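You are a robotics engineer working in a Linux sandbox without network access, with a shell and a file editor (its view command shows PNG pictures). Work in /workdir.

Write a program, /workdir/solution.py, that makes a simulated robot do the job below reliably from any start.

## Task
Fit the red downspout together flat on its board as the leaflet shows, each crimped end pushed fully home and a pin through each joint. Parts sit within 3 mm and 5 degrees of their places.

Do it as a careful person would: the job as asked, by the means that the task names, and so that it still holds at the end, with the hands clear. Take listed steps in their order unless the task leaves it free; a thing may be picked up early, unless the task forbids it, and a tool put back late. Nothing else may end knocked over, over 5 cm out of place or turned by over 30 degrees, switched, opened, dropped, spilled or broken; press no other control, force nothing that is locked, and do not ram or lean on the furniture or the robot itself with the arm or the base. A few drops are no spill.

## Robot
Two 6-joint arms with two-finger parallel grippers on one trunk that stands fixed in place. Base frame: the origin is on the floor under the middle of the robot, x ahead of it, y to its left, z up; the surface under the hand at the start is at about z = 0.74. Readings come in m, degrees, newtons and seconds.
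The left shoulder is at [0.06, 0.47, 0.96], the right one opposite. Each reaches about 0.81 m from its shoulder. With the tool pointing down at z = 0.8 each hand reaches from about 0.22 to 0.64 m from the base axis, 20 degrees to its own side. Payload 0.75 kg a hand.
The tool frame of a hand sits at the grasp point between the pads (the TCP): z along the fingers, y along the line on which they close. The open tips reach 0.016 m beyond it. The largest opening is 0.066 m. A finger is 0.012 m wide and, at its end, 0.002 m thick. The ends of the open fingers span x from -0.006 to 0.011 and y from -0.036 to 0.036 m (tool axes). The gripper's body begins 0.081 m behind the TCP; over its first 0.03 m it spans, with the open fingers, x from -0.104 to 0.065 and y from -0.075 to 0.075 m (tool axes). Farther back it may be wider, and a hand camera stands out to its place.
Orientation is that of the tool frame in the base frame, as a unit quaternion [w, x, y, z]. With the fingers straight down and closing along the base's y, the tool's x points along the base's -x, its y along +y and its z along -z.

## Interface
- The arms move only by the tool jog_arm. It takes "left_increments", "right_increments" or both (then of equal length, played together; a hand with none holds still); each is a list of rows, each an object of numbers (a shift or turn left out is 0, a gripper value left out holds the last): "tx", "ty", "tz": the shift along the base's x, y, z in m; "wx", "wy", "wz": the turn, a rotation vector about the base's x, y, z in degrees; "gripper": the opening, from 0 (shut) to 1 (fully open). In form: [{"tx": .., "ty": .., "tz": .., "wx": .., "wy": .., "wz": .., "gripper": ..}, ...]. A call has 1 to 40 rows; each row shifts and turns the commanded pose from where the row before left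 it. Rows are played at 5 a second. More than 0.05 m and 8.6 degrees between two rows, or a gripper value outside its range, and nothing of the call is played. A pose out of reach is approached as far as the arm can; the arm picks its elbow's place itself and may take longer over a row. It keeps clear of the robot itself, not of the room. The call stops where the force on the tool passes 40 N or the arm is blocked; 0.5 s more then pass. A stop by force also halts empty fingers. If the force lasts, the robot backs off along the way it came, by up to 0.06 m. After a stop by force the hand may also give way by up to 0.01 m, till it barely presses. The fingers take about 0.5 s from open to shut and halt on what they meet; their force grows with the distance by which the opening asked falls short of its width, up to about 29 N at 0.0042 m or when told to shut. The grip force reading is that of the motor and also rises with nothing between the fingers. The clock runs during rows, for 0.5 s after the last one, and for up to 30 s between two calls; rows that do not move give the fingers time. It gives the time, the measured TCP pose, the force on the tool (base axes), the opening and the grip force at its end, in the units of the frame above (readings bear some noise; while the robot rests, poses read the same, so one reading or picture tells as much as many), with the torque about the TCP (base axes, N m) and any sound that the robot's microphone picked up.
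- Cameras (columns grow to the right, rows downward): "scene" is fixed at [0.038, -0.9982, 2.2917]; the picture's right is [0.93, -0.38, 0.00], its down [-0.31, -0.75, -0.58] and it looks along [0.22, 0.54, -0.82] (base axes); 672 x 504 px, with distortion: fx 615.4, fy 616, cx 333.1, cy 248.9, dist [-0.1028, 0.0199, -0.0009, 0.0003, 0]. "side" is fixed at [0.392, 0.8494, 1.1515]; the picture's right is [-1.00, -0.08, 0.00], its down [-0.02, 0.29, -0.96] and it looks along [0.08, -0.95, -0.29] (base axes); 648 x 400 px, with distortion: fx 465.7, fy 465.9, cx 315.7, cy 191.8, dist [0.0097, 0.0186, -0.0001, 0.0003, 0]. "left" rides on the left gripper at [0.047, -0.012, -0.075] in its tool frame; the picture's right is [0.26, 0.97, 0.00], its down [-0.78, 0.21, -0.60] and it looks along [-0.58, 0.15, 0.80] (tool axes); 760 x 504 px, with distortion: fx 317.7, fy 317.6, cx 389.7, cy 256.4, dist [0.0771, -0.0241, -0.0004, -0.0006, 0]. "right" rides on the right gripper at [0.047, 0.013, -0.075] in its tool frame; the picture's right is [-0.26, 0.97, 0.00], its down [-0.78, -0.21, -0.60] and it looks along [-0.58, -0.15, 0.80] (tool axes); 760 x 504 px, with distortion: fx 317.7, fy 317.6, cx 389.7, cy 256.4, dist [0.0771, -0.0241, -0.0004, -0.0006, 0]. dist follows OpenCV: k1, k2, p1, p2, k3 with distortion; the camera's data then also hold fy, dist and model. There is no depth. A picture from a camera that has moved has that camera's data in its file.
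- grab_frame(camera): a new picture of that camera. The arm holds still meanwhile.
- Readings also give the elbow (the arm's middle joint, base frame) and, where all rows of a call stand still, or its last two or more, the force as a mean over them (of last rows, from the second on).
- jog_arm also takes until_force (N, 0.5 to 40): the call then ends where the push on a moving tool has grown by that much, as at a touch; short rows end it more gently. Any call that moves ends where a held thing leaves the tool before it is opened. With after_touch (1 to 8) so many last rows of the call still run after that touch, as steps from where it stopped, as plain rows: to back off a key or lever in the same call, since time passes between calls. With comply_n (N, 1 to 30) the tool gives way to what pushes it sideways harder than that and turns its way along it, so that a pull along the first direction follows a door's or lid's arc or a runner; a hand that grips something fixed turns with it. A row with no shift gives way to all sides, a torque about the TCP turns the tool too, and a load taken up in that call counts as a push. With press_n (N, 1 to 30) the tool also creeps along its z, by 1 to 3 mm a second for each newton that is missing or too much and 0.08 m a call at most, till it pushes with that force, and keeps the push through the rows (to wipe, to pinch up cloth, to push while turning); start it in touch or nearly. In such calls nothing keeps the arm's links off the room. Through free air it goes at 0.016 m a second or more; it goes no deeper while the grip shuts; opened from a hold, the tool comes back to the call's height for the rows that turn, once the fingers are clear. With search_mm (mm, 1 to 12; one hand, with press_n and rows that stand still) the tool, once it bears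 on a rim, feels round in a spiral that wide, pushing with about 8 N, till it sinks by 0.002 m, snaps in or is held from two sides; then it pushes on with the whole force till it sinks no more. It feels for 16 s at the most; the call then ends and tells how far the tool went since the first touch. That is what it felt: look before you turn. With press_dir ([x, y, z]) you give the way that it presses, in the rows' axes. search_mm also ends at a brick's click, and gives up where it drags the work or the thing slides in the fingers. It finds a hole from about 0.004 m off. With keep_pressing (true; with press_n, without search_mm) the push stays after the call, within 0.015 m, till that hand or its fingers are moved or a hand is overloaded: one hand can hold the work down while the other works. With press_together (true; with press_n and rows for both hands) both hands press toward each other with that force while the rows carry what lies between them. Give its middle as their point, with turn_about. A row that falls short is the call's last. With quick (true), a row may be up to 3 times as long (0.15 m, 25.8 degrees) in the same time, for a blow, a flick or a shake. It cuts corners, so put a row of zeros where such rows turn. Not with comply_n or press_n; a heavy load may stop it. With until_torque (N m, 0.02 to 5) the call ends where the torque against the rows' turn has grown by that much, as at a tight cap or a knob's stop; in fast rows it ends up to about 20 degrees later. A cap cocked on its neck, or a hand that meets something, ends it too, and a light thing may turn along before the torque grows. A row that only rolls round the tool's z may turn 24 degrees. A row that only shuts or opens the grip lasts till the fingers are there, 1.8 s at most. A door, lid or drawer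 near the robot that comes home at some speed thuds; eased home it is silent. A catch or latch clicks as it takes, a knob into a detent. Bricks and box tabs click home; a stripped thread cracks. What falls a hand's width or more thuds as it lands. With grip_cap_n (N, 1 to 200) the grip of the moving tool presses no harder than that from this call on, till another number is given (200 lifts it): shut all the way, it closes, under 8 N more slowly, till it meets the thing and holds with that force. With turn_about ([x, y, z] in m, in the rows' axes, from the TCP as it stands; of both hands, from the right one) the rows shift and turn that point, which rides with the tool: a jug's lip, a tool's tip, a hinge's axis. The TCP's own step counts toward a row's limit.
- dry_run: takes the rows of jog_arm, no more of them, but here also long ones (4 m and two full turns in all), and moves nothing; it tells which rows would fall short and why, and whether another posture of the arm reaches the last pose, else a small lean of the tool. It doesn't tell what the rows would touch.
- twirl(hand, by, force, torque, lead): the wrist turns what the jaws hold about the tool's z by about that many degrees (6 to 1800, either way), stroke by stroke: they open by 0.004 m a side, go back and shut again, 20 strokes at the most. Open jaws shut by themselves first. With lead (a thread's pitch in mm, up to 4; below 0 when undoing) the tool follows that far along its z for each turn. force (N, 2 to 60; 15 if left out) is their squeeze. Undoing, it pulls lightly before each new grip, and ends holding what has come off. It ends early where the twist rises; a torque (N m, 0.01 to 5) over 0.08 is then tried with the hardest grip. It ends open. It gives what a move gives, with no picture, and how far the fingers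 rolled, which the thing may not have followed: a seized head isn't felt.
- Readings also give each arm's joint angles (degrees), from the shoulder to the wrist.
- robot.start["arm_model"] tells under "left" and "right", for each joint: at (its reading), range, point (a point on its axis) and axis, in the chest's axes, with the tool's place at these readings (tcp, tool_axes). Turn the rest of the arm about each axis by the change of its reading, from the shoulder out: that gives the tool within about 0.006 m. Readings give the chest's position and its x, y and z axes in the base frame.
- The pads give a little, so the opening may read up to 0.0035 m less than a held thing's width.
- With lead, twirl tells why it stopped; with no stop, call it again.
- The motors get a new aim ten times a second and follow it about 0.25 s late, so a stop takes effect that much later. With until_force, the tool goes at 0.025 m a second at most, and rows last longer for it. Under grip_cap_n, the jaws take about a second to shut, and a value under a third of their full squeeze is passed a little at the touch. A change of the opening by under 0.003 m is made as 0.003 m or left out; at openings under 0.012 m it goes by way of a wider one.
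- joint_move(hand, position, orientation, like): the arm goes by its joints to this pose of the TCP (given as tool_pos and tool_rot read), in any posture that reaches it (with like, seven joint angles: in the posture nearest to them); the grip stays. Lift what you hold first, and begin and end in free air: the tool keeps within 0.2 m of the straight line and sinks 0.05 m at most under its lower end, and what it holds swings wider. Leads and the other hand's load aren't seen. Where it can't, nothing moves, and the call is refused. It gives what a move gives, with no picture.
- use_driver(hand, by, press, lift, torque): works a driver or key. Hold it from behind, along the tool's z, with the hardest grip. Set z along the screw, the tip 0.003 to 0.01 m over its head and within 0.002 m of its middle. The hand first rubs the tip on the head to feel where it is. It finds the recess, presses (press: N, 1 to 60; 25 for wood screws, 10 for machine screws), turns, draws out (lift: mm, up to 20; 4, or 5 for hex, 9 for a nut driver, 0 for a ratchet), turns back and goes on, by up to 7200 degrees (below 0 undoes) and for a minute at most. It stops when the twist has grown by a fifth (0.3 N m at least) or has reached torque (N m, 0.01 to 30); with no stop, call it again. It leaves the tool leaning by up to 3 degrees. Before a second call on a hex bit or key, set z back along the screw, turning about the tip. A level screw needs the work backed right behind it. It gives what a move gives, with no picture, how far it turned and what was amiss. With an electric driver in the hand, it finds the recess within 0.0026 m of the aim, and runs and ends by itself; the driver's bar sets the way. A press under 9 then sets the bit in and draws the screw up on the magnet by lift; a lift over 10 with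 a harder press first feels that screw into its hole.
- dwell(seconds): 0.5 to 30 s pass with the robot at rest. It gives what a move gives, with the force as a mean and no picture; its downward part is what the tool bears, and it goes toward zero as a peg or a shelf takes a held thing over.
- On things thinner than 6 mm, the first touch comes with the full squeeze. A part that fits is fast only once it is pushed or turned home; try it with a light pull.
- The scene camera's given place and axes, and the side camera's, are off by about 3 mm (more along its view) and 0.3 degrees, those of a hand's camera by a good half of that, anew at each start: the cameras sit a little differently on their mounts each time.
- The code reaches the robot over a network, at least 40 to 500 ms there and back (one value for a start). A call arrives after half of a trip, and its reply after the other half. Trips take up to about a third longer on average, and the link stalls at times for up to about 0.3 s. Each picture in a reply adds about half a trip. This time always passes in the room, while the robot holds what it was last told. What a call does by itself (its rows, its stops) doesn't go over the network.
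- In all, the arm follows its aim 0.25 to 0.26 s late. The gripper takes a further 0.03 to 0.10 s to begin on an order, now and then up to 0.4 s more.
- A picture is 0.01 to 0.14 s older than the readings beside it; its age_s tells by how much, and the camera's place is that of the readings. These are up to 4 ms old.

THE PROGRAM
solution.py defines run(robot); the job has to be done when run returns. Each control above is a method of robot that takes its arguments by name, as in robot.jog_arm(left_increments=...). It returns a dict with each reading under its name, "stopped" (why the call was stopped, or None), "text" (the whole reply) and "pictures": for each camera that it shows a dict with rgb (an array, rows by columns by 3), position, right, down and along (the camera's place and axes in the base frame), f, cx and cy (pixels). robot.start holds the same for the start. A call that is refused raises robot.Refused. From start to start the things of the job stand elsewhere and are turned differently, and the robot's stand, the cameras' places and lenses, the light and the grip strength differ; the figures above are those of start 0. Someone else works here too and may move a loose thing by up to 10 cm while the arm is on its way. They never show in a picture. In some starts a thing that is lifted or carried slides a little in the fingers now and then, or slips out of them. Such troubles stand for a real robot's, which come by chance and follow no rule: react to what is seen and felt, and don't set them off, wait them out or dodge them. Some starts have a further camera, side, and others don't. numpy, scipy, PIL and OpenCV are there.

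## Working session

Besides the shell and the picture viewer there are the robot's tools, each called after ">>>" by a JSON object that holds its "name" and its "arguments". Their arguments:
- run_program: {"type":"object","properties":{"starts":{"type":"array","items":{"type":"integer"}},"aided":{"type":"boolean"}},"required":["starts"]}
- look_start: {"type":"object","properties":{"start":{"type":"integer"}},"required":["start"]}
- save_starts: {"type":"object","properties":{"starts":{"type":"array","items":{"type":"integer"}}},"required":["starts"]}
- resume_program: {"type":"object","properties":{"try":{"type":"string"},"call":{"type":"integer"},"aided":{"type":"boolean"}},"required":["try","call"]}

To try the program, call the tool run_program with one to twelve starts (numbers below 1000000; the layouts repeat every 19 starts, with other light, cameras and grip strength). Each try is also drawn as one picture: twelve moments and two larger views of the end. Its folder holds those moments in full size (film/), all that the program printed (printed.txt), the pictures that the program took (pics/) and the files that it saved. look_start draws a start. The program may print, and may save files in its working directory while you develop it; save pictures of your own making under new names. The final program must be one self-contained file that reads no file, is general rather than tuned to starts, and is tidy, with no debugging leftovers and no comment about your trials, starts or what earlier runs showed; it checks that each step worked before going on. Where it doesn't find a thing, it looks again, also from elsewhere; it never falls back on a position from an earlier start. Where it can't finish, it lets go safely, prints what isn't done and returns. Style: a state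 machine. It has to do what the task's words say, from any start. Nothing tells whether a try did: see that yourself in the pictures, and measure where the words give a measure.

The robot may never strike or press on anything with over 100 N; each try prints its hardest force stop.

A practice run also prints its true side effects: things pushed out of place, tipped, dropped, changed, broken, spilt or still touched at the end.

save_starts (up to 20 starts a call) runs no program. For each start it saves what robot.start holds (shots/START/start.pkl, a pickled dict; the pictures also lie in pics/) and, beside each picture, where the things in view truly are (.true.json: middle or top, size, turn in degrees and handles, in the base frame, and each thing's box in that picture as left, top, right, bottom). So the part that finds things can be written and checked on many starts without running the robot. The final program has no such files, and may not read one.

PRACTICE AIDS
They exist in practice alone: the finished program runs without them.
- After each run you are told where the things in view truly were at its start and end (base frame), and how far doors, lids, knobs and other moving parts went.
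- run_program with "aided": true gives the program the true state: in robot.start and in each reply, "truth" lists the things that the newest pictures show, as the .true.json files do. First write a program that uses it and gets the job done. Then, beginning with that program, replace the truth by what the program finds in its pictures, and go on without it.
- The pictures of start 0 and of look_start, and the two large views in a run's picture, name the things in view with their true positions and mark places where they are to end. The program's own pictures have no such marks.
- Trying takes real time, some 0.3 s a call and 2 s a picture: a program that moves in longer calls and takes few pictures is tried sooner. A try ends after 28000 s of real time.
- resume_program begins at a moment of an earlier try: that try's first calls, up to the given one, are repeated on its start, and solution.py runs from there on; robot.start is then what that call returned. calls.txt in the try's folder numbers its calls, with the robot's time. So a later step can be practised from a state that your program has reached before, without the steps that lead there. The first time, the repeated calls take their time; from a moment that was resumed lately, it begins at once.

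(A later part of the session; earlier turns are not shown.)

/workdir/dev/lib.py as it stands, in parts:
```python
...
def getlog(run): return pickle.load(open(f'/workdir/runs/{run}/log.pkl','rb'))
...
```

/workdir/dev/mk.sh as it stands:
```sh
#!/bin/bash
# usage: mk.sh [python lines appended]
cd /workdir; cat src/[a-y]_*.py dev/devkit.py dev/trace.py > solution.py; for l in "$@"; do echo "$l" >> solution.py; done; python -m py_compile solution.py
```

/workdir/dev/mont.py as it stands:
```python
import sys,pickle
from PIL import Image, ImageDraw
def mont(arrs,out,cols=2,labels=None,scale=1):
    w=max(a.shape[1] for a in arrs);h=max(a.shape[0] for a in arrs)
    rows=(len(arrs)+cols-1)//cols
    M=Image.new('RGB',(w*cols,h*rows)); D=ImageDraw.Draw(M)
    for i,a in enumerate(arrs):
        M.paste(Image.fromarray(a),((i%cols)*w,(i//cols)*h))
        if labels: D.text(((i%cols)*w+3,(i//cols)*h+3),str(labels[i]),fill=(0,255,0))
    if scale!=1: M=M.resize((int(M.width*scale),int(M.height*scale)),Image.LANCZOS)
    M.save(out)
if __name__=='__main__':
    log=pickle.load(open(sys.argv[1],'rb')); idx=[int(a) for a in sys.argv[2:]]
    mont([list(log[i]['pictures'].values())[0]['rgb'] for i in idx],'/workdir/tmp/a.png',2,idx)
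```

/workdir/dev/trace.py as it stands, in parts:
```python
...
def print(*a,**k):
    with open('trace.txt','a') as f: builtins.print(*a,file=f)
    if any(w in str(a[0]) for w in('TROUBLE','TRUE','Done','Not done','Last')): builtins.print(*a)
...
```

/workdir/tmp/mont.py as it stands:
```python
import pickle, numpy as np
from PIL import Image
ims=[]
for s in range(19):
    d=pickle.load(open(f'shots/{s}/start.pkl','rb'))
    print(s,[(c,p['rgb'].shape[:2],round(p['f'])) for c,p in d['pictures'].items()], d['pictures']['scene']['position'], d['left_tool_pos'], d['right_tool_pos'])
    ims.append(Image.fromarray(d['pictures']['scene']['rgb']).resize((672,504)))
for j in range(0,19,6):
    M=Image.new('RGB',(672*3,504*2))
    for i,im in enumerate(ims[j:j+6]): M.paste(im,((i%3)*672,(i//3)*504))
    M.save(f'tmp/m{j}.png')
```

```bash
cd /workdir; cat runs/040_start128/trace.txt; cat dev/fin.py
```

```text
643 [0s] INSPECT 
     seen 655 L[-4.8 -0.4  0. ] moved[ 0. -0.  0.] A[ 1.2  0.3 -0.9] moved[ 0.1 -0.1  0. ] S[-2.1  0.1 -0.6] moved[ 0.  -0.3  0.2] B[ 0.4 -0.3  0.3] moved[ 0. -0.  0.]
     standing [[1, 1, 1, 1], [1, 1, 1, 1, 1], [1, 1, 1, 1, 1]]
     skew 17.3 A[-1.5 -0.5  2.1] S[-4.8 -4.4  3.4] B[ -7.9 -10.    4.3] L [  0.639    0.0438 269.1707]
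     true     A[-2.6  0.9  3. ] S[-5.1 -3.5  4. ] B[-8.5 -9.2  4. ] L [  0.6395   0.0433 -90.8341]
656 [34s] STRAIGHTEN B left lean0 tw0 tilt0 w57/66 lift0.0 cost2.0 [  0.416   0.243 -86.564]->[  0.429   0.255 269.171]
     seen 658 B[ 0.1 -1.2  0.4] moved[-0.3 -0.9  0.1]
     held 661 [0.1 0.3 1.4] [ 0.1 -0.2  0. ] 0.0563
       nudge [-0.3 -0.3  0.3  1.3] [-0.2 -0.2  0.3  1.3] [ 0.  -0.1  0.3  1.4]
665 [73s] INSPECT 
     seen 675 L[-0.6 -0.2 -0.1] moved[0. 0. 0.] A[ 0.8 -0.2 -0.4] moved[ 0.1 -0.  -0. ] S[-0.3 -0.7 -0.1] moved[ 0.  -0.4  0.3] B[ 0.6  0.3 -0.2] moved[-0.  -0.1  0. ]
     standing [[1, 1, 1, 1], [1, 1, 1, 1], [1, 1, 1, 1, 1]]
     skew 1.2 A[ 0.2  0.1 -0.3] S[-0.6 -0.2  0. ] B[-0.7 -0.7 -0.1] L [  0.6393   0.0431 269.0593]
     true     A[-0.3  0.7  0. ] S[-0.1  0.5  0. ] B[-0.6  0.2  0. ] L [  0.6395   0.0433 -90.8341]
676 [94s] INSPECT 
     seen 686 L[ 0.3 -0.5  0.3] moved[-0.   0.   0.1] C[ 0.8  1.6 -0.8] moved[-0.1  0.1  0.1] M[-1.2 -0.2  0.5] moved[-0.  -0.   0.1]
     standing [[1, 1, 1], [1, 1, 1, 1], [1, 1, 1, 1]]
     skew 2.0 C[-0.   0.5 -1.2] M[-0.1  1.8  0.1] L [  0.6389   0.0414 269.512 ]
     true     C[ 0.2 -1.2  0. ] M[-0.2 -0.8  0. ] L [  0.6395   0.0433 -90.8341]
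687 [119s] LEAVE 
Done: all five joints are pushed home and pinned; the parts lie within 2.0 mm of their places.
TRUE seams [0.7 0.3 0. ] [-0.2  0.2  0. ] [0.4 0.5 0. ] [1.2 0.2 0. ] [ 0.3 -0.5  0. ]
exec(open('/workdir/dev/lib.py').read())
def final_kit(run):
    T=[r['truth'] for n,k,kw,r in getlog(run) if r.get('truth')][-1]
    class R: truth=T
    P=true_places(things(R,(0,np.zeros(3)))); kit=make_kit()
    for p in kit:
        c=[q for k,l,q in P if k==p.bend and (k or abs(l-p.length-CRIMP)<.01)]; p.place=max(c,key=lambda q:q[1]*(1 if p is kit[2] else -1))
    return kit
def mid(p): return np.array([.0654,p.bend*.0358,0]) if p.bend else np.array([(p.length+CRIMP)/2,0,0])
if __name__=='__main__':
  for run in sorted(sum((glob.glob(f'/workdir/runs/{a}_*') for a in sys.argv[1:]),[])):
    run=run.split('/')[-1]
    try: kit=final_kit(run)
    except Exception as e: print(run,e); continue
    fin=assembly(kit,kit[3].place)[0]
    rel=[norm(to_world(kit[m].place,mid(kit[m]))-to_world(home(kit,m,f),mid(kit[m])))*1e3 for m,f in STEPS]
    ab=[norm(to_world(kit[m].place,mid(kit[m]))-to_world(fin[m].place,mid(kit[m])))*1e3 for m,f in STEPS]
    print(run,'kink',*['%2.0f'%seam(kit,*s)[2] for s in STEPS],'| to neighbour',*['%.1f'%x for x in rel],'| to long pipe',*['%4.1f'%x for x in ab])
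```

```bash
cd /workdir; python dev/fin.py 039; bash dev/mk.sh "STOP_AT=2" "RESUME=('039_start130',696)"
```

```text
039_start128 kink -3 -1  0  0  0 | to neighbour 2.4 0.3 0.3 1.3 0.6 | to long pipe  2.4  6.2 12.3  1.3  0.8
039_start130 kink -1 -1  0 -3  0 | to neighbour 1.4 0.3 0.5 3.8 0.3 | to long pipe  1.4  2.7  5.5  3.8  8.8
039_start131 kink  0  0  0  0  1 | to neighbour 1.1 0.3 0.8 1.1 0.5 | to long pipe  1.1  1.0  1.2  1.1  1.2
039_start133 kink  1  0 -1  0  0 | to neighbour 1.2 0.8 1.5 0.4 0.4 | to long pipe  1.2  2.2  3.2  0.4  0.8
039_start134 kink -1  0  0  0  1 | to neighbour 1.5 0.4 1.0 1.3 1.9 | to long pipe  1.5  1.7  3.8  1.3  2.1
039_start136 kink  0  0  0  0  0 | to neighbour 0.6 0.7 1.0 1.4 1.2 | to long pipe  0.6  1.1  2.0  1.4  1.6
039_start137 kink  0  1 -2 -2  0 | to neighbour 0.2 1.7 1.9 3.0 0.4 | to long pipe  0.2  1.8  2.8  3.0  6.6
039_start139 kink -3  0  0  0  0 | to neighbour 2.7 0.8 0.8 1.4 0.9 | to long pipe  2.7  7.3 11.7  1.4  1.4
039_start145 kink -1  0  0  0  0 | to neighbour 0.9 0.9 0.4 2.0 0.4 | to long pipe  0.9  2.8  3.8  2.0  2.1
039_start146 kink  0  0  0  0 -1 | to neighbour 1.5 1.0 0.6 0.6 1.8 | to long pipe  1.5  0.7  1.4  0.6  1.6
```

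>>> {"name": "resume_program", "arguments": {"try": "039_start130", "call": 696, "aided": true}}

```text
start 130: the program ran to its end; ended at 2086 s after 215 calls; force stops 0; side effects: none; picture: runs/041_start130/film.png
truly, at the start (base frame, m): red elbow middle [0.342, 0.368, 0.792], turned -62.0 degrees; short red pipe middle [0.444, 0.121, 0.792], turned -38.0 degrees; red elbow middle [0.532, 0.398, 0.792], turned -15.0 degrees; long red pipe middle [0.582, 0.016, 0.792], turned -90.0 degrees; red elbow middle [0.545, -0.305, 0.792], turned -90.0 degrees; medium red pipe middle [0.359, -0.224, 0.792], turned -52.0 degrees; sheet pin middle [0.522, -0.072, 0.758], turned -36.0 degrees; sheet pin middle [0.515, 0.211, 0.758], turned 162.0 degrees; sheet pin middle [0.365, 0.191, 0.758], turned 15.0 degrees; sheet pin middle [0.474, 0.203, 0.758], turned -137.0 degrees; sheet pin middle [0.338, -0.013, 0.758], turned -147.0 degrees; downspout kit board middle [0.447, 0.055, 0.755], turned -90.0 degrees
truly, at the end (base frame, m): red elbow middle [0.415, 0.283, 0.792], turned -88.0 degrees; short red pipe middle [0.495, 0.238, 0.792], turned -13.0 degrees; red elbow middle [0.571, 0.184, 0.792], turned -13.0 degrees; long red pipe middle [0.598, 0.046, 0.792], turned -90.0 degrees; red elbow middle [0.562, -0.091, 0.792], turned -90.0 degrees; medium red pipe middle [0.463, -0.143, 0.792], turned -165.0 degrees; sheet pin middle [0.598, -0.04, 0.838], turned 123.0 degrees; sheet pin middle [0.53, 0.23, 0.838], turned 91.0 degrees; sheet pin middle [0.598, 0.13, 0.838], turned 26.0 degrees; sheet pin middle [0.462, 0.245, 0.838], turned 105.0 degrees; sheet pin middle [0.513, -0.13, 0.84], turned 122.0 degrees
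Not done: the end with the top elbow lies 13.3 mm from its place.
TRUE seams [ 1.1  0.5 -2. ] [-0.2  0.3  0. ] [ 0.2 -0.8  0. ] [ 0.6 -0.2  0. ] [ 1.2 -0.5  0. ]
```

```bash
cd /workdir; cat runs/041_start130/trace.txt
```

```text
696 [0s] INSPECT 
     seen 708 L[ 0.4  0.5 -0.2] moved[ 0.   0.1 -0. ] A[ 1.8 -0.3  0.1] moved[ 0.  -0.1 -0. ] S[ 1.  -0.7 -0.3] moved[ 0.  -0.2  0.1] B[ 1.8 -0.6  0.4] moved[-0. -0.  0.]
     standing [[1, 1, 1, 1], [1, 1, 1, 1, 1], [1, 1, 1, 1, 1]]
     skew 10.2 A[-0.3 -0.   1.3] S[-3.1 -2.4  1.9] B[-4.7 -5.8  2.6] L [  0.5919   0.1439 273.324 ]
     true     A[-1.4  0.3  1. ] S[-2.4 -1.4  2. ] B[-3.9 -3.9  2. ] L [  0.5914   0.1441 -86.5129]
709 [40s] STRAIGHTEN B left lean0 tw0 tilt0 w57/66 lift0.0 cost2.1 [  0.359   0.332 -84.097]->[  0.367   0.339 273.324]
     seen 711 B[ 1.2 -1.7  0.4] moved[-0.6 -1.2 -0. ]
     held 714 [ 0.3  1.  -0.8] [ 0.2 -0.2  0. ] 0.0559
       nudge [ 0.4 -1.5  0.2  0.5] [ 0.7 -1.4  0.1  0.3] [ 0.7 -1.2  0.1  0.2] [-0.   1.3 -0.1  0.2] [-0.6  0.3  0.   1.2] [-0.4  0.2  0.   1.2] [-0.6  0.3  0.   1.2] [ 1.  -0.7  0.   1.4]
723 [117s] INSPECT 
     seen 733 L[-3.1 -0.3 -0. ] moved[-0.1  0.2 -0.1] A[0.4 0.7 0.4] moved[ 0.3 -0.1  0.1] S[-0.7 -0.8  0.2] moved[ 0.  -0.1  0.1] B[ 1.  -0.1 -0.2] moved[ 0. -0. -0.]
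     standing [[1, 1], [1, 1, 1, 1], [1, 1, 1, 1, 1]]
     skew 6.4 A[-0.7 -0.6  1.4] S[-3.3 -2.1  1.3] B[-4.  -3.7  0.9] L [  0.5938   0.1444 272.4373]
     true     A[-1.8 -0.3  1. ] S[-2.7 -0.3  1. ] B[-3.9 -1.2  1. ] L [  0.5941   0.1432 -87.5129]
734 [146s] STRAIGHTEN B left lean0 tw0 tilt0 w57/66 lift0.0 cost2.1 [  0.367   0.339 273.288]->[  0.372   0.343 272.437]
     seen 736 B[ 0.2 -1.3 -0. ] moved[-0.8 -1.2  0.2]
     held 739 [-0.4 -1.6 -0.3] [-0.2  0.2  0. ] 0.0564
       nudge [-1.1 -0.9 -0.1  0.8] [-1.  -0.9 -0.1  0.9] [-0.4  0.6 -0.4  0.8] [ 0.7  0.1 -0.2  1.1] [ 0.4  0.3 -0.2  1. ] [ 0.4  0.2 -0.2  1.1] [ 0.5  0.1 -0.2  1.1]
747 [209s] INSPECT 
     seen 757 L[-2.7  1.4 -0.5] moved[ 0.   0.3 -0.1] A[0.6 0.5 0.4] moved[ 0.3 -0.1  0.1] S[-1.5 -1.3  1.1] moved[-0. -0.  0.] B[ 1.3  0.1 -0.3] moved[0. 0. 0.]
     standing [[1, 1], [1, 1, 1, 1], [1, 1, 1, 1, 1]]
     skew 2.7 A[ 0.5 -0.3  0.9] S[-1.4 -1.   0.6] B[-1.7 -1.8  0.2] L [  0.5955   0.1447 271.9863]
     true     A[1.3 0.6 0. ] S[ 1.4  1.7 -1. ] B[1.1 2.8 0. ] L [  0.5941   0.1432 -87.5129]
758 [235s] STRAIGHTEN B left lean0 tw0 tilt0 w57/66 lift0.0 cost2.1 [  0.373   0.343 272.211]->[  0.375   0.345 271.986]
     seen 760 B[ 0.7 -0.9 -0.2] moved[-0.6 -0.9  0.1]
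     held 764 [0.1 0.3 0.8] [ 0. -0.  0.] 0.0562
       nudge [ 0.1 -0.4 -0.3  1.4] [ 0.1 -0.3 -0.3  0.9] [ 0.1 -0.3 -0.3  0.9] [-0.1 -0.2 -0.3  1. ]
769 [281s] INSPECT 
     seen 779 L[-2.1  0.4 -0.2] moved[ 0.   0.3 -0.1] A[ 0.3 -0.5  0.8] moved[ 0.2 -0.2  0. ] S[-2.3 -1.3  0.3] moved[ 0.  -0.2  0.1] B[ 1.3 -0.9  0.4] moved[ 0. -0. -0.]
     standing [[1, 1], [1, 1, 1, 1, 1], [1, 1, 1, 1, 1]]
     skew 4.1 A[ 0.2 -0.4  1. ] S[-1.7 -2.   0.5] B[-2.1 -2.7  0.6] L [  0.5972   0.1439 271.3256]
     true     A[-0.1  0.1  0. ] S[ 0.  -0.2  0. ] B[-1.  -0.4  0. ] L [  0.5968   0.1432 -88.5129]
780 [308s] STRAIGHTEN B left lean0 tw0 tilt0 w57/66 lift0.0 cost2.1 [  0.376   0.344 271.921]->[  0.379   0.347 271.326]
     seen 782 B[ 1.1 -1.7  0.3] moved[-0.3 -0.8 -0.1]
     held 786 [0.1 0.4 0.4] [ 0.1 -0.1  0. ] 0.0562
       nudge [ 0.7 -1.6 -0.2  2. ] [ 0.8 -0.  -0.2  0.5] [ 0.9 -0.  -0.2  0.4] [ 0.5  0.2 -0.2  0.5] [ 0.9 -0.  -0.2  0.5] [ 0.9 -0.  -0.2  0.6]
793 [374s] INSPECT 
     seen 803 L[-3.6  0.1  0. ] moved[ 0.   0.5 -0.3] A[0.8 0.3 0.4] moved[ 0.1  0.1 -0.1] S[-2.2 -0.3 -0. ] moved[-0.  0. -0.] B[ 0.6 -0.1  0.3] moved[-0. -0.  0.]
     standing [[1, 1, 1], [1, 1, 1, 1, 1], [1, 1, 1, 1, 1]]
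     skew 5.3 A[ 0.5 -0.2  1.4] S[-1.  -1.9  0.9] B[-2.  -3.5  1.3] L [  0.5997   0.1437 270.5036]
     true     A[-0.6  0.7  1. ] S[-1.3 -0.   1. ] B[-2.1 -1.7  1. ] L [  0.5995   0.1423 -89.5129]
804 [403s] INSPECT 
     seen 814 L[-1.4  0.2  0.3] moved[ 0.  -0.2  0.1] C[-1.1  1.9  0.9] moved[0.  0.1 0. ] M[-2.3  1.   0.2] moved[-0.1 -0.   0. ]
     standing [[1], [1, 1, 1, 1], [1, 1, 1, 1]]
     skew 2.5 C[ 2.  -0.3  0.6] M[ 1.1 -0.2 -0.1] L [  0.5997   0.1434 270.7772]
     true     C[0.4 0.  0. ] M[0.2 0.9 0. ] L [  0.5995   0.1423 -89.5129]
815 [440s] STRAIGHTEN M right lean0 tw0 tilt0 w57/66 lift0.0 cost0.1 [  0.538  -0.128 195.701]->[  0.537  -0.127 195.777]
     seen 817 M[-2.9  0.7  0. ] moved[-0.6 -0.3 -0.2]
     held 820 [ 0.9 -0.  -0.4] [ 0.1 -0.2 -0. ] 0.0559
       nudge [-0.4 -2.  -0.1  0.2] [ 0.9 -0.2 -0.2  0.6] [ 0.2  0.2 -0.3  0.6] [ 0.2  0.  -0.3  0.1] [-0.5 -0.5 -0.3  0.3]
826 [497s] INSPECT 
     seen 834 L[ 1.5  0.4 -0. ] moved[ 0.  -0.1  0.1] C[ 0.5  2.1 -0.2] moved[ 0.1  0.1 -0.1] M[-2.9 -0.5  0.8] moved[ 0.1  0.1 -0.1]
     standing [[1, 1], [1, 1, 1, 1], [1, 1, 1, 1]]
     skew 2.6 C[ 1.2  0.1 -0.1] M[-0.1  1.5 -1.1] L [  0.601    0.1428 270.4397]
     true     C[-0.6  0.   0. ] M[-2.8  0.9 -2. ] L [  0.6005   0.1433 -89.5129]
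835 [523s] STRAIGHTEN M right lean0 tw0 tilt0 w57/66 lift0.0 cost0.1 [  0.536  -0.127 194.312]->[  0.536  -0.127 195.44 ]
     seen 837 M[-3.4 -0.4  0.4] moved[-0.5  0.1 -0.4]
     held 840 [-0.3 -0.   2.1] [-0.1  0.  -0. ] 0.0559
       nudge [ 0.4  0.5  0.1 -0.4] [ 0.7 -0.2  0.2 -0.6] [-0.5 -0.2  0.1  0.5] [-0.   0.3  0.1  0.7] [0.4 0.7 0.1 0.7] [0.5 0.8 0.  1.9]
847 [578s] INSPECT 
     seen 855 L[ 1.3  1.9 -0.5] moved[-0. -0.  0.] C[-0.9  1.4  0.9] moved[-0.2  0.2 -0.1] M[-2.4  0.8  0.4] moved[ 0.1 -0.  -0. ]
     standing [[1, 1], [1, 1, 1, 1], [1, 1, 1, 1]]
     skew 2.2 C[ 1.9 -0.4  0.4] M[ 0.3 -0.2 -0.2] L [  0.6014   0.1437 270.028 ]
     true     C[-0.6 -0.1 -1. ] M[-2.8  1.9 -1. ] L [  0.5995   0.1433 -89.5129]
856 [605s] STRAIGHTEN M right lean0 tw0 tilt0 w57/66 lift0.0 cost0.1 [  0.535  -0.126 194.84 ]->[  0.535  -0.126 195.028]
     seen 858 M[-3.1  0.6  0.1] moved[-0.6 -0.3 -0.2]
     held 861 [-0.   0.   0.9] [-0.1  0.1 -0. ] 0.0559
       nudge [-0.1 -1.5 -0.4 -0.4] [-0.6 -0.3 -0.3  0.7] [-0.6 -0.5 -0.1  0.8] [-1.1 -0.9 -0.2  1.3] [-0.3  0.3 -0.3  0.5] [-1.6 -0.7 -0.3  0.5] [-0.8 -0.1 -0.3  0.6]
869 [669s] INSPECT 
     seen 877 L[-1.4 -0.5  0.2] moved[-0.  -0.1 -0. ] C[-1.2  0.4  1.7] moved[0.  0.1 0. ] M[-2.4 -0.   0.7] moved[0.1 0.1 0. ]
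     standing [[1, 1], [1, 1, 1, 1], [1, 1, 1, 1]]
     skew 2.2 C[ 1.7 -0.5  0.5] M[-0.5 -1.4  0.5] L [  0.6007   0.1435 269.7034]
     true     C[-0.2  0.3 -1. ] M[-2.5 -0.4  0. ] L [  0.6013   0.1423 -90.5129]
878 [696s] STRAIGHTEN M right lean0 tw0 tilt0 w57/66 lift0.0 cost0.1 [  0.532  -0.127 195.233]->[  0.533  -0.126 194.703]
     seen 880 M[-3.2 -0.1  0.3] moved[-0.8 -0.1 -0.4]
     held 883 [-1.8 -0.   1.4] [-0.3  0.5 -0. ] 0.0559
       nudge [0.6 1.1 0.2 0.5] [-0.2 -0.4  0.2  0.5] [-0.2 -0.5  0.1  0.6] [-0.3  0.6  0.2  0.6]
888 [736s] INSPECT 
     seen 896 L[0.3 0.5 0.1] moved[ 0.  -0.4  0.1] C[-0.4  2.1  0.2] moved[0.  0.  0.1] M[-2.3  0.7  0.3] moved[-0.  0. -0.]
     standing [[1, 1], [1, 1, 1, 1], [1, 1, 1, 1]]
     skew 1.5 C[ 1.4 -0.1  0.2] M[ 0.2 -0.6  0.3] L [  0.6007   0.1431 269.5506]
     true     C[-0.2 -0.6  0. ] M[-1.5 -0.4  0. ] L [  0.6003   0.1433 -90.5129]
897 [757s] INSPECT 
     seen 908 L[ 0.2  0.5 -0.3] moved[ 0.  0. -0.] A[1.5 0.1 0.1] moved[-0.1  0.1 -0.1] S[ 0.5 -0.9  0.3] moved[ 0.  -0.1  0. ] B[ 1.7 -0.2  0.1] moved[-0. -0.  0.]
     standing [[1, 1, 1], [1, 1, 1, 1, 1], [1, 1, 1, 1]]
     skew 13.3 A[-1.3 -0.8  2.4] S[-4.8 -4.8  2.6] B[-6.7 -8.4  2.5] L [  0.6008   0.144  269.1543]
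     true     A[-2.1  0.3  2. ] S[-3.7 -2.8  2. ] B[-5.3 -4.9  2. ] L [  0.6003   0.1433 -90.5129]
909 [786s] LEAVE 
Not done: the end with the top elbow lies 13.3 mm from its place.
TRUE seams [ 1.1  0.5 -2. ] [-0.2  0.3  0. ] [ 0.2 -0.8  0. ] [ 0.6 -0.2  0. ] [ 1.2 -0.5  0. ]
```

```bash
cd /workdir; cat > tmp/q.py <<'E'
exec(open('/workdir/dev/lib.py').read())
last=None
for n,k,kw,r in getlog('041_start130'):
    T=r.get('truth')
    if not T: continue
    s=[t['middle'] for t in T if 'pin' in t['name'] and t['middle'][1]<-0.1]+[t['middle'] for t in T if 'medium' in t['name']]
    if s and s!=last: print(n,k,s)
    last=s or last
print([t for t in T if 'pin' in t['name']][0])
E
python tmp/q.py | tail -40; cat src/f_find.py
```

```text
# ---------------------------------------------------------------- finding things

def sweep(evidence, step, stamp, reach, yaws):
    """Lays a stamp (a function of points and its place) on each cell at each yaw. Returns each cell's best score and yaw."""
    side = int(reach / step)
    points = grid([[-side * step] * 2, [(side + 0.5) * step] * 2], step, BOARD_Z + HALF_HEIGHT)
    best, turn = np.full(evidence.shape, -np.inf), np.zeros(evidence.shape)
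    for yaw in yaws:
        score = cv2.filter2D(evidence.astype(np.float32), -1, stamp(points, np.array([0, 0, yaw])).astype(np.float32),
                             borderType=cv2.BORDER_CONSTANT)
        turn[score > best] = yaw
        best = np.maximum(best, score)
    return best, turn


def peaks(score, turn, points, least, apart, most):
    """The best scores of a sweep, and their places."""
    found, score = [], score.copy()
    while len(found) < most and score.max() > least:
        cell = np.unravel_index(score.argmax(), score.shape)
        found.append((score[cell], np.r_[points[cell][:2], turn[cell]]))
        score[np.linalg.norm(points - points[cell], axis=-1) < apart] = -np.inf
    return found


def soft(inside, step):
    return np.clip(inside / step + 0.5, 0, 1)


def find_board(views):
    step = 0.004
    points = grid(AREA, step, BOARD_Z)
    wood = sum(v.sample(v.wood, points) for v in views)
    other = sum(v.sample(v.open & ~v.wood, points) for v in views)
    evidence = (wood - other) / (wood + other + 0.5)
    swept = sweep(evidence * step**2, step, lambda p, place: soft(on_board(place, p), step), 0.5, np.arange(-12, 12.1, 0.5))
    found = peaks(*swept, points, 1.5 * BOARD_HALF.prod(), 1, 1)
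    return found[0][1] if found else None


def on_board(board, points):
    """How far points lie inside the board's edge."""
    return (BOARD_HALF - np.abs(to_local(board, points)[..., :2])).min(-1)


def grazing(part, place, origins, slopes):
    """How far rays pass by a part; slopes are their runs for a unit of height."""
    heights = np.linspace(BOARD_Z, TOP_Z, 21) + np.zeros((len(origins), 1))
    for _ in range(2):
        d = part.distance(origins[:, None] + (heights - origins[:, 2:])[..., None] * slopes[:, None], place)
        heights = np.take_along_axis(heights, d.argmin(1)[:, None], 1) + np.linspace(-0.003, 0.003, 7)
    return d.min(1)


def find_hole(view, part, place):
    """Where a view shows the hole at a part's mouth, and how sharply, or None."""
    step, middle = 0.0004, part.hole(place)
    sight = view.place - middle
    pixel = np.linalg.norm(sight) / view.lens[0, 0]
    if sight[2] < 0.5 * np.linalg.norm(sight) or pixel > 0.0012:
        return None
    points = to_world(place, grid([[-0.014, -0.008], [0.0141, 0.0081]], step, HOLE_Z) + [HOLE_INSET, 0, 0])
    if view.sample(view.red, points).mean() < 0.4 or view.sample(np.ones(view.red.shape), points).min() < 1:
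        return None
    patch = view.sample(view.rgb, points)
    ribs = np.median(patch, axis=0)
    dark = 1 - patch[..., 0] / (ribs[..., 0] + 1)
    wood = (patch[..., 1] - patch[..., 2] - ribs[..., 1] + ribs[..., 2]) / (ribs[..., 0] + 1) * 3
    odd = np.clip(np.maximum(dark, wood) / 0.5, 0, 1)
    x, y = np.mgrid[-13:14, -13:14] * step
    radius = np.hypot(x, y)
    disc = radius < HOLE_RADIUS
    ring = ((radius > HOLE_RADIUS + 0.001) & (radius < 0.0053)) * np.where(np.abs(x) < 0.002, 5, 1)     # a seam runs on sideways
    score = cv2.filter2D(odd, -1, disc / disc.sum() - ring / ring.sum(), borderType=cv2.BORDER_REPLICATE)[10:-10, 9:-9]
    if score.max() < 0.45:
        return None
    spot = points[10:-10, 9:-9].reshape(-1, 3)[score.argmax()]
    weight = np.clip(odd - 0.3, 0, 0.4) * (np.linalg.norm(points - spot, axis=-1) < HOLE_RADIUS + 0.0015)
    spread = 0.0002 + 0.3 * pixel * (sight @ sight) / sight[2]**2
    return np.tensordot(weight, points, 2) / weight.sum(), spread


def fit_part(part, place, views, others, reach):
    """Fits a part to the red outlines and to its hole, from a place that is off by up to reach.

    Returns the place, the count of outline rays that it explains less those that it blocks, and the holes seen."""
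    origins, slopes, pixels = (np.concatenate(a) for a in zip(*(v.outline() for v in views)))
    middle = to_world(place, np.r_[part.station(part.length / 2)[:2], BOARD_Z + HALF_HEIGHT])
    passing = origins + (middle[2] - origins[:, 2:]) * slopes - middle
    keep = np.flatnonzero(np.linalg.norm(np.cross(passing, slopes), axis=1) < 0.14 * np.linalg.norm(slopes, axis=1))
    keep = keep[grazing(part, place, origins[keep], slopes[keep]) < reach * 1.5 + 0.005]
    every = 1 + len(keep) // 500
    origins, slopes, pixels = origins[keep[::every]], slopes[keep[::every]], pixels[keep[::every]]
    own = np.ones(len(origins), bool)
    for other in others:
        own &= np.abs(grazing(other, other.place, origins, slopes)) > 0.002
    blurred = 0.0003 + 0.7 * pixels * np.linalg.norm(origins - middle, axis=1)
    nudges, holes, prior = np.diag([0.0004, 0.0004, 0.3]), [], place
    trust = (0.0016 / reach)**2
    for stage, scale in enumerate(np.r_[np.geomspace(reach, 0.001, 6), 0.0005, 0.0005, 0.0005]):
        miss = grazing(part, place, origins, slopes)
        slope = np.stack([grazing(part, place + n, origins, slopes) - miss for n in nudges], 1)
        spread = np.maximum(blurred, scale)
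        weight = own * (1 + (miss / spread / 2)**2)**-2
        weight *= min(1.0, 15 / (weight.sum() + 1e-9)) / spread**2
        normal = (slope.T * weight) @ slope + (trust + 0.002) * np.eye(3)
        pull = trust * (prior - place) / nudges.diagonal() - (slope.T * weight) @ miss
        if stage == 6 and not part.pinned:
            holes = [h for h in (find_hole(v, part, place) for v in views) if h]
            if holes:
                spots = np.array([spot for spot, _ in holes] + [part.hole(place)] * (len(holes) < 3))
                agreed = spots[np.linalg.norm(spots[:, None] - spots, axis=2).sum(1).argmin()]
                holes = [h for h in holes if np.linalg.norm(h[0] - agreed) < 0.0015]
        for spot, spread in holes:
            slope = np.stack([part.hole(place + n) - part.hole(place) for n in nudges], 1)
            normal, pull = normal + slope.T @ slope / spread**2, pull + slope.T @ (spot - part.hole(place)) / spread**2
        place = place + nudges @ np.linalg.solve(normal, pull)
    miss = grazing(part, place, origins, slopes) / blurred
    return place, every * (np.exp(-miss**2 / 3) @ own - 2 * (miss < -3).sum()), len(holes)


def best_fit(part, guesses, views, others):
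    """The place that the views bear out best, from some guesses, and whether the part can be there."""
    fits = [fit_part(part, guess, views, others, 0.014) for guess in guesses]
    place = max(fits, key=lambda fit: (1 + fit[2]) * fit[1])[0]
    place, merit, _ = fit_part(part, place, views, others, 0.005)
    return place, merit > 80 and redness_on_top(part, place, views)[0] > 0.8


def redness_on_top(part, place, views):
    """The share of a part's top that the views show red, and how many tops' worth of it they show."""
    points = to_world(place, part.points([-0.016, 0, 0.016], TOP_Z - 0.004, inset=0.005))[None]
    red = sum(v.sample(v.red, points).mean() for v in views)
    bare = sum(v.sample(v.open & ~v.glare, points).mean() for v in views)
    return red / (red + bare + 1e-9), red + bare


def occupancy(views, board, known):
    """A map of the board: 1 where a part stands that is none of the known ones, -1 where nothing does."""
    points = grid(AREA, 0.004, TOP_Z - 0.004)
    red = sum(v.sample(v.red, points) for v in views)
    free = sum(np.max([v.sample(v.open & ~v.glare, points)] + [v.sample(v.wood, points - UP * z) for z in (0.03, 0.06)], 0)
               for v in views)
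    taken = np.where(on_board(board, points) > -0.02, (red - 1.5 * free) / (red + 1.5 * free + 1), -0.5)
    for part in known:
        taken[part.distance(points - UP * HALF_HEIGHT) < 0.003] = -0.5
    return points, taken


def search_parts(missing, views, board, known):
    """Looks for parts all over the board; all their shapes compete for each red patch. Sets the places found."""
    points, taken = occupancy(views, board, known)
    rivals = []
    for part in {(p.length, p.bend): p for p in missing}.values():
        mouth = invert(part.station((part.length + CRIMP) / 2))

        def stamp(p, place):
            d = part.distance(p, compose(place, mouth))
            return ((d < 0) - 0.3 * ((d > 0.008) & (d < 0.016))) / (d < 0).sum()

        for _, middle in peaks(*sweep(taken, 0.004, stamp, 0.125, np.arange(0, 360, 6)), points, 0.2, 0.08, 7):
            for flip in (0,) if part.bend else (0, 180):
                place = fit_part(part, compose(middle + [0, 0, flip], mouth), views, known, 0.014)[0]
                place, merit, _ = fit_part(part, place, views, known, 0.005)
                if merit > 80 and redness_on_top(part, place, views)[0] > 0.7:
                    rivals.append((merit, part, place))
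    placed = list(known)
    for _, shape, place in sorted(rivals, key=lambda r: -r[0]):
        core = to_world(place, shape.points([0], BOARD_Z + HALF_HEIGHT, inset=CRIMP + 0.005))
        alike = [p for p in missing if (p.length, p.bend) == (shape.length, shape.bend) and p not in placed]
        if alike and all(other.distance(core).min() > 0 for other in placed):
            alike[0].place = place
            placed.append(alike[0])


def pin_stamp(points, place, sight):
    """What a lying pin adds to the board's yellowness, seen along a line: its body is orange, its shank and button are metal."""
    heights = np.linspace(-0.9, 0.9, 7) * PIN_RADIUS
    x, y, _ = np.moveaxis(to_local(place, points), -1, 0)
    dx, dy, _ = np.outer(heights / sight[2], sight @ rot_z(place[2])).T
    inside = -box_distance(np.abs(x[..., None] + dx) - PIN_BODY / 2, np.hypot(y[..., None] + dy, heights) - PIN_RADIUS)
    body, around, over = (soft(d, 0.001) for d in (inside.max(-1), inside.max(-1) + 0.0045, inside[..., 3:].max(-1)))
    line = soft(np.minimum(0.002 - np.abs(y), PIN_BODY / 2 + PIN_SHANK - 0.001 - np.abs(x)), 0.001)
    metal = line * soft(x + PIN_BODY / 2 + PIN_BUTTON, 0.001) * (1 - over)
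    bare = line * (x < -PIN_BODY / 2 - PIN_BUTTON - 0.002) * (1 - around)
    return ((1.5 * body - 0.5 * around) * (1 - metal) - 3 * metal + 2 * bare) / body.sum()


def hidden(view, spot, parts):
    """Whether a part, or a pin that stands in it, is between a camera and a spot on the board."""
    line = spot + np.outer(np.linspace(0, TOP_Z + 0.03 - spot[2], 30), (view.place - spot) / (view.place - spot)[2])
    return any(p.distance(line).min() < 0.002 or p.pinned and p.pin_distance(line).min() < 0.012 for p in parts)


def fit_pin(views, guess, reach, parts, trust=0.0):
    """The merit and place of the pin that the best of the views show within reach of a guess, or None.
    Trust is how much the guess's direction is favoured."""
    step, spot = 0.0007, np.r_[guess[:2], PIN_Z]
    patch = grid([spot[:2] - reach - 0.027, spot[:2] + reach + 0.027], step, PIN_Z)
    near, shown = norm(patch - spot) < reach, []
    for view in views:
        sight = view.place - spot
        weight = view.sample(view.lit, patch) * (sight[2] / (sight @ sight))**3
        if weight[near].any() and not hidden(view, spot, parts):
            shown.append((weight[near].mean(), sight, weight, np.clip(view.sample(view.yellowness, patch) / 0.3, -1, 1)))
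    if not shown:
        return None
    shares, sights, weights, yellowness = map(np.array, zip(*sorted(shown, key=lambda s: -s[0])[:3]))
    evidence = (weights * yellowness).sum(0) / (weights.sum(0) + 0.02 * weights.max())

    def stamp(points, place):
        favour = 1 + trust * np.cos(np.radians(place[2] - guess[2]))
        return favour * np.average([pin_stamp(points, place, sight) for sight in sights], 0, shares)

    score, turn = sweep(evidence, step, stamp, 0.026, np.arange(0, 360, 3))
    return next(iter(peaks(np.where(near, score, 0), turn, patch, 0.6 if trust else 0.74, 1, 1)), None)


def find_pins(views, board, parts):
    """Places of the lying pins that the views show, the surest first."""
    points = grid(AREA, 0.002, PIN_Z)
    orange = sum(v.sample(v.orange, points) for v in views)
    share = blur(orange / (orange + sum(v.sample(v.wood & ~v.orange, points) for v in views) + 0.2), 2)
    share[on_board(board, points) < 0] = 0
    found = filter(None, (fit_pin(views, spot, 0.009, parts) for _, spot in peaks(share, share * 0, points, 0.3, 0.018, 14)))
    places = []
    for _, place in sorted(found, key=lambda pin: -pin[0]):
        if all(norm(place[:2] - other[:2]) > 0.012 for other in places):
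            places.append(place)
    return places


def astray(view, pin, parts):
    """Whether a view shows wood where much of a pin's body should lie."""
    body = to_world(pin.place, [[[x, y, PIN_Z] for x in (-0.008, 0, 0.008) for y in (-0.004, 0, 0.004)]])
    sight = view.place - body[0, 4]
    if norm(sight) > 0.33 or sight[2] < 0.6 * norm(sight) or hidden(view, body[0, 4], parts):
        return False
    return view.sample(view.wood & ~view.orange, body).mean() > 0.4 and view.sample(view.lit, body).min() > 0.9


def at_odds(view, board, parts):
    """Whether a view shows red on the board where no part is known, or wood where one is."""
    points = grid(AREA, 0.008, BOARD_Z).reshape(-1, 3)
    points = points[(on_board(board, points) > 0) & (norm(points - view.place) < 2 * (view.place[2] - BOARD_Z))]
    points = points[view.sample(erode(view.red, 5), points[None])[0] > 0.99] if len(points) else points
    slopes = (points - view.place) / (BOARD_Z - view.place[2])
    stray = np.min([grazing(part, part.place, points, slopes) for part in parts], 0) > 0.01
    tops = [to_world(part.place, part.points([-0.012, 0, 0.012], TOP_Z - 0.004, inset=0.01))[None] for part in parts]
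    wood = erode(view.wood & ~view.orange, 5)
    return stray.sum() > 12 or any(view.sample(wood, top).mean() > 0.2 for top in tops)


def slide_in_hand(view, body, axis):
    """How far a view shows a held pin shifted along its axis, or NaN. Its body and axis are given in the tool's axes."""
    p, r = view.arm.true_pose(view.q)
    s, shifts = np.arange(-0.025, 0.03, 0.0005), np.arange(-0.008, 0.0081, 0.0005)
    orange = view.sample(view.orange, (p + (body + np.outer(s, axis)) @ r.T)[None])[0]
    off = np.abs(s - shifts[:, None] - 0.0006) - PIN_BODY / 2
    inner, metal = (off < 0) * 1.0, ((off > 0) & (off < 0.004)) * 1.0
    score = inner @ orange / inner.sum(1) - metal @ orange / metal.sum(1)
    return shifts[score > score.max() - 0.02].mean() if score.max() > 0.5 else np.nan


def pin_stands(view, part):
    """Whether a view shows a pin standing in a part's hole; None if that is out of sight."""
    sight = view.place - part.hole()
    points = grid([part.hole()[:2] - 0.014, part.hole()[:2] + 0.0141], 0.001, TOP_Z + 0.013)
    if sight[2] < 0.35 * norm(sight) or norm(sight) > 0.36 or view.sample(view.red | view.lit | view.orange, points).mean() < 0.65:
        return None
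    near = norm(points[..., :2] - part.hole()[:2]) < 0.008
    return blur(view.sample(view.orange, points), 3)[near].max() > 0.3


def gap_in_view(view, mouth):
    """The width of the dark line that a view shows before a part's mouth; None if that is out of sight."""
    step, sight = 0.0003, view.place - to_world(mouth.place, [0, 0, TOP_Z])
    points = to_world(mouth.place, grid([[-0.011, -0.014], [0.0081, 0.0141]], step, TOP_Z - 0.0005))
    if sight[2] < 0.55 * norm(sight) or norm(sight) > 0.3 or view.sample(view.red | view.lit, points[[0, -1]]).mean() < 0.95:
        return None
    patch = view.sample(view.rgb[..., 0], points)
    level = np.minimum(np.median(patch[:12], axis=0), np.median(patch[-12:], axis=0))
    dark = np.median(1 - patch / (level + 1), axis=1)
    return np.clip(dark[10:-10] - 0.04, 0, None).sum() * step / 0.55


def dark_line(views, mouth):
    """The width of the gap before a part's mouth, by all the views that show it, or None."""
    widths = [width for width in (gap_in_view(view, mouth) for view in views) if width is not None]
    return np.median(widths) if widths else None

Traceback (most recent call last):
  File "/workdir/tmp/q.py", line 6, in <module>
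    s=[t['middle'] for t in T if 'pin' in t['name'] and t['middle'][1]<-0.1]+[t['middle'] for t in T if 'medium' in t['name']]
                                                        ~^^^^^^^^^^
KeyError: 'middle'
```

```bash
cd /workdir; cat dev/devkit.py; cat > tmp/q.py <<'E'
exec(open('/workdir/dev/lib.py').read())
last=None
for n,k,kw,r in getlog('041_start130'):
    T=r.get('truth')
    if not T: continue
    if last is None: print(T[:12])
    s=[t.get('middle_m',t.get('middle')) for t in T if 'pin' in t['name']]
    last=s
E
python tmp/q.py | tail -40
```

```text
import pickle,os,sys,time
np.set_printoptions(precision=4,suppress=True,linewidth=200)
class Spy:
    """counts calls, keeps replies"""
    def __init__(s,robot): s._r=robot; s.start=robot.start; s.Refused=robot.Refused; s.n=0; s.truth=robot.start.get('truth'); s.log=[]
    def __getattr__(s,k):
        f=getattr(s._r,k)
        def g(**kw):
            r=f(**kw); s.n+=1
            if r.get('truth'): s.truth=r['truth']
            s.log.append((s.n,k,kw,{a:b for a,b in r.items() if a!='pictures'})); s.last=r
            return r
        return g
def anchor(views,board):
    """my world <- true world, by the dev map"""
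    sys.path.insert(0,'/workdir/dev'); import grain,__main__; __main__.Map=grain.Map
    m=pickle.load(open('/workdir/dev/map.pkl','rb')); B=(board['centre'][0],board['centre'][1],board['yaw']+90); out=[]
    for v in views:
        c=grain.Cam(dict(rgb=v.rgb,f=v.lens[0,0],fy=v.lens[1,1],cx=v.lens[0,2],cy=v.lens[1,2],dist=v.dist,position=v.place,right=v.axes[:,0],down=v.axes[:,1],along=v.axes[:,2]))
        grain.to_board(c,B); ncc,_=m.search(c,yaws=(-1.5,0,1.5),tilts=(0,),rng=10)
        if ncc<.7: continue
        R=rot_z(B[2])@c.R; t=rot_z(B[2])@c.t+[B[0],B[1],0]; D=v.axes@R.T; o=np.r_[B[:2],.752]
        out.append(np.r_[heading(D[:,0]),(v.place+D@(o-t))[:2]])
    a=np.median(out,0); return a[0],np.r_[a[1:],0]-rot_z(a[0])@[B[0],B[1],0]
def save_rig(rig,name,**kw):
    pickle.dump(([{k:v for k,v in h.__dict__.items() if k!='robot'} for h in rig.hands],kw),open(name,'wb')); print('saved',name,'at call',rig.robot.n)
def load_rig(robot,name):
    rig=Rig(robot); hs,kw=pickle.load(open(name,'rb'))
    for h,d in zip(rig.hands,hs): h.__dict__.update(d)
    return rig,kw
def say(rig,h,tag=''):
    g=h.true_pose(h.goal); p=h.pose; r=rig.reply
    extra=[l for l in r['text'].split('\n') if not l.startswith(('time_s','left_','right_','chest','left joints allow','right joints allow'))]
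    print(rig.robot.n,tag,h.side[0],p[0],'err',((p[0]-g[0])*1e3).round(1),to_turn(p[1]@g[1].T).round(1),'F',h.force.round(1),'w',h.width,r[h.side+'_gripper_force'],r['stopped'] or '',extra or '')
def things(robot,G):
    out=[]
    for t in robot.truth: out.append(dict(t,p=rot_z(G[0])@t['centre']+G[1],a=t.get('yaw',0)+G[0]))
    return out
def scene(rig,names=('pipe','elbow'),cam='scene'):
    rig.robot.grab_frame(camera=cam); print('   truth',rig.robot.n,[(t['name'].replace('red ','')[:5],*t['centre'],t['yaw'],t['tilt']) for t in rig.robot.truth if any(n in t['name'] for n in names)])
def centre_line(kind,s):
    """point and heading at arc length s"""
    if kind==0 or s<.04: return np.array([s,0,0]),0
    a=min(np.degrees((s-.04)/.055),75); e=max(0,s-.04-np.radians(75)*.055)
    return np.array([.04+.055*np.sin(np.radians(a)),kind*.055*(1-np.cos(np.radians(a))),0])+e*along(kind*a),kind*a
def part(t):
    if 'elbow' in t['name']:
        k=-1 if t['tilt']>90 else 1; m=t['p']-rot_z(t['a'])@[.0654,k*.0358,0]
    else: k=0; m=t['p']-along(t['a'])*t['size'][0]/2
    return k,m,t['a']
EL=.04+np.radians(75)*.055+.025
def run(robot):
    robot=Spy(robot)
    try: main(robot)
    finally: pickle.dump(robot.log,open('log.pkl','wb'))
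def fresh_rig(robot,name):
    rig=Rig(robot); hs,kw=pickle.load(open(name,'rb'))
    for h,d in zip(rig.hands,hs): h.errors=d['errors']; h.command=h.aim(h.q,np.zeros(6))
    return rig,kw
def true_places(T):
    out=[]
    for t in T:
        if 'red' in t['name'] and ('pipe' in t['name'] or 'elbow' in t['name']):
            k,m,a=part(t); out.append((k,t['size'][0],np.r_[m[:2],a]))
    return out
def true_of(p,place,T):
    c=[q for k,l,q in true_places(T) if k==p.bend and (k or abs(l-p.length-CRIMP)<.01)]
    return min(c,key=lambda q:np.linalg.norm(q[:2]-place[:2]))
def true_pins(T): return [np.r_[(t['p']-.005*along(t['a']+90))[:2],t['a']+90] for t in T if 'pin' in t['name'] and t['tilt']>45]
[{'name': 'red elbow', 'centre': [0.398, 0.272, 0.792], 'size': [0.13, 0.129, 0.08], 'yaw': -84.0, 'tilt': 0, 'foot_top_z': [0.752, 0.832]}, {'name': 'short red pipe', 'centre': [0.481, 0.233, 0.792], 'size': [0.098, 0.057, 0.08], 'yaw': -9.0, 'tilt': 0, 'foot_top_z': [0.752, 0.832]}, {'name': 'red elbow', 'centre': [0.56, 0.183, 0.792], 'size': [0.13, 0.129, 0.08], 'yaw': -10.0, 'tilt': 180, 'foot_top_z': [0.752, 0.832]}, {'name': 'long red pipe', 'centre': [0.596, 0.047, 0.792], 'size': [0.198, 0.057, 0.08], 'yaw': -86.0, 'tilt': 0, 'foot_top_z': [0.752, 0.832]}, {'name': 'red elbow', 'centre': [0.566, -0.091, 0.792], 'size': [0.13, 0.129, 0.08], 'yaw': -89.0, 'tilt': 180, 'foot_top_z': [0.752, 0.832]}, {'name': 'medium red pipe', 'centre': [0.469, -0.145, 0.792], 'size': [0.138, 0.057, 0.08], 'yaw': -164.0, 'tilt': 0, 'foot_top_z': [0.752, 0.832]}, {'name': 'sheet pin', 'centre': [0.601, -0.04, 0.838], 'size': [0.013, 0.013, 0.042], 'yaw': 127.0, 'tilt': 0, 'foot_top_z': [0.817, 0.859]}, {'name': 'sheet pin', 'centre': [0.516, 0.227, 0.838], 'size': [0.013, 0.013, 0.042], 'yaw':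 95.0, 'tilt': 0, 'foot_top_z': [0.817, 0.859]}, {'name': 'sheet pin', 'centre': [0.59, 0.131, 0.838], 'size': [0.013, 0.013, 0.042], 'yaw': 29.0, 'tilt': 0, 'foot_top_z': [0.817, 0.859]}, {'name': 'sheet pin', 'centre': [0.448, 0.238, 0.838], 'size': [0.013, 0.013, 0.042], 'yaw': 87.0, 'tilt': 0, 'foot_top_z': [0.817, 0.859]}, {'name': 'sheet pin', 'centre': [0.522, -0.131, 0.838], 'size': [0.013, 0.013, 0.042], 'yaw': 128.0, 'tilt': 0, 'foot_top_z': [0.817, 0.859]}]
```

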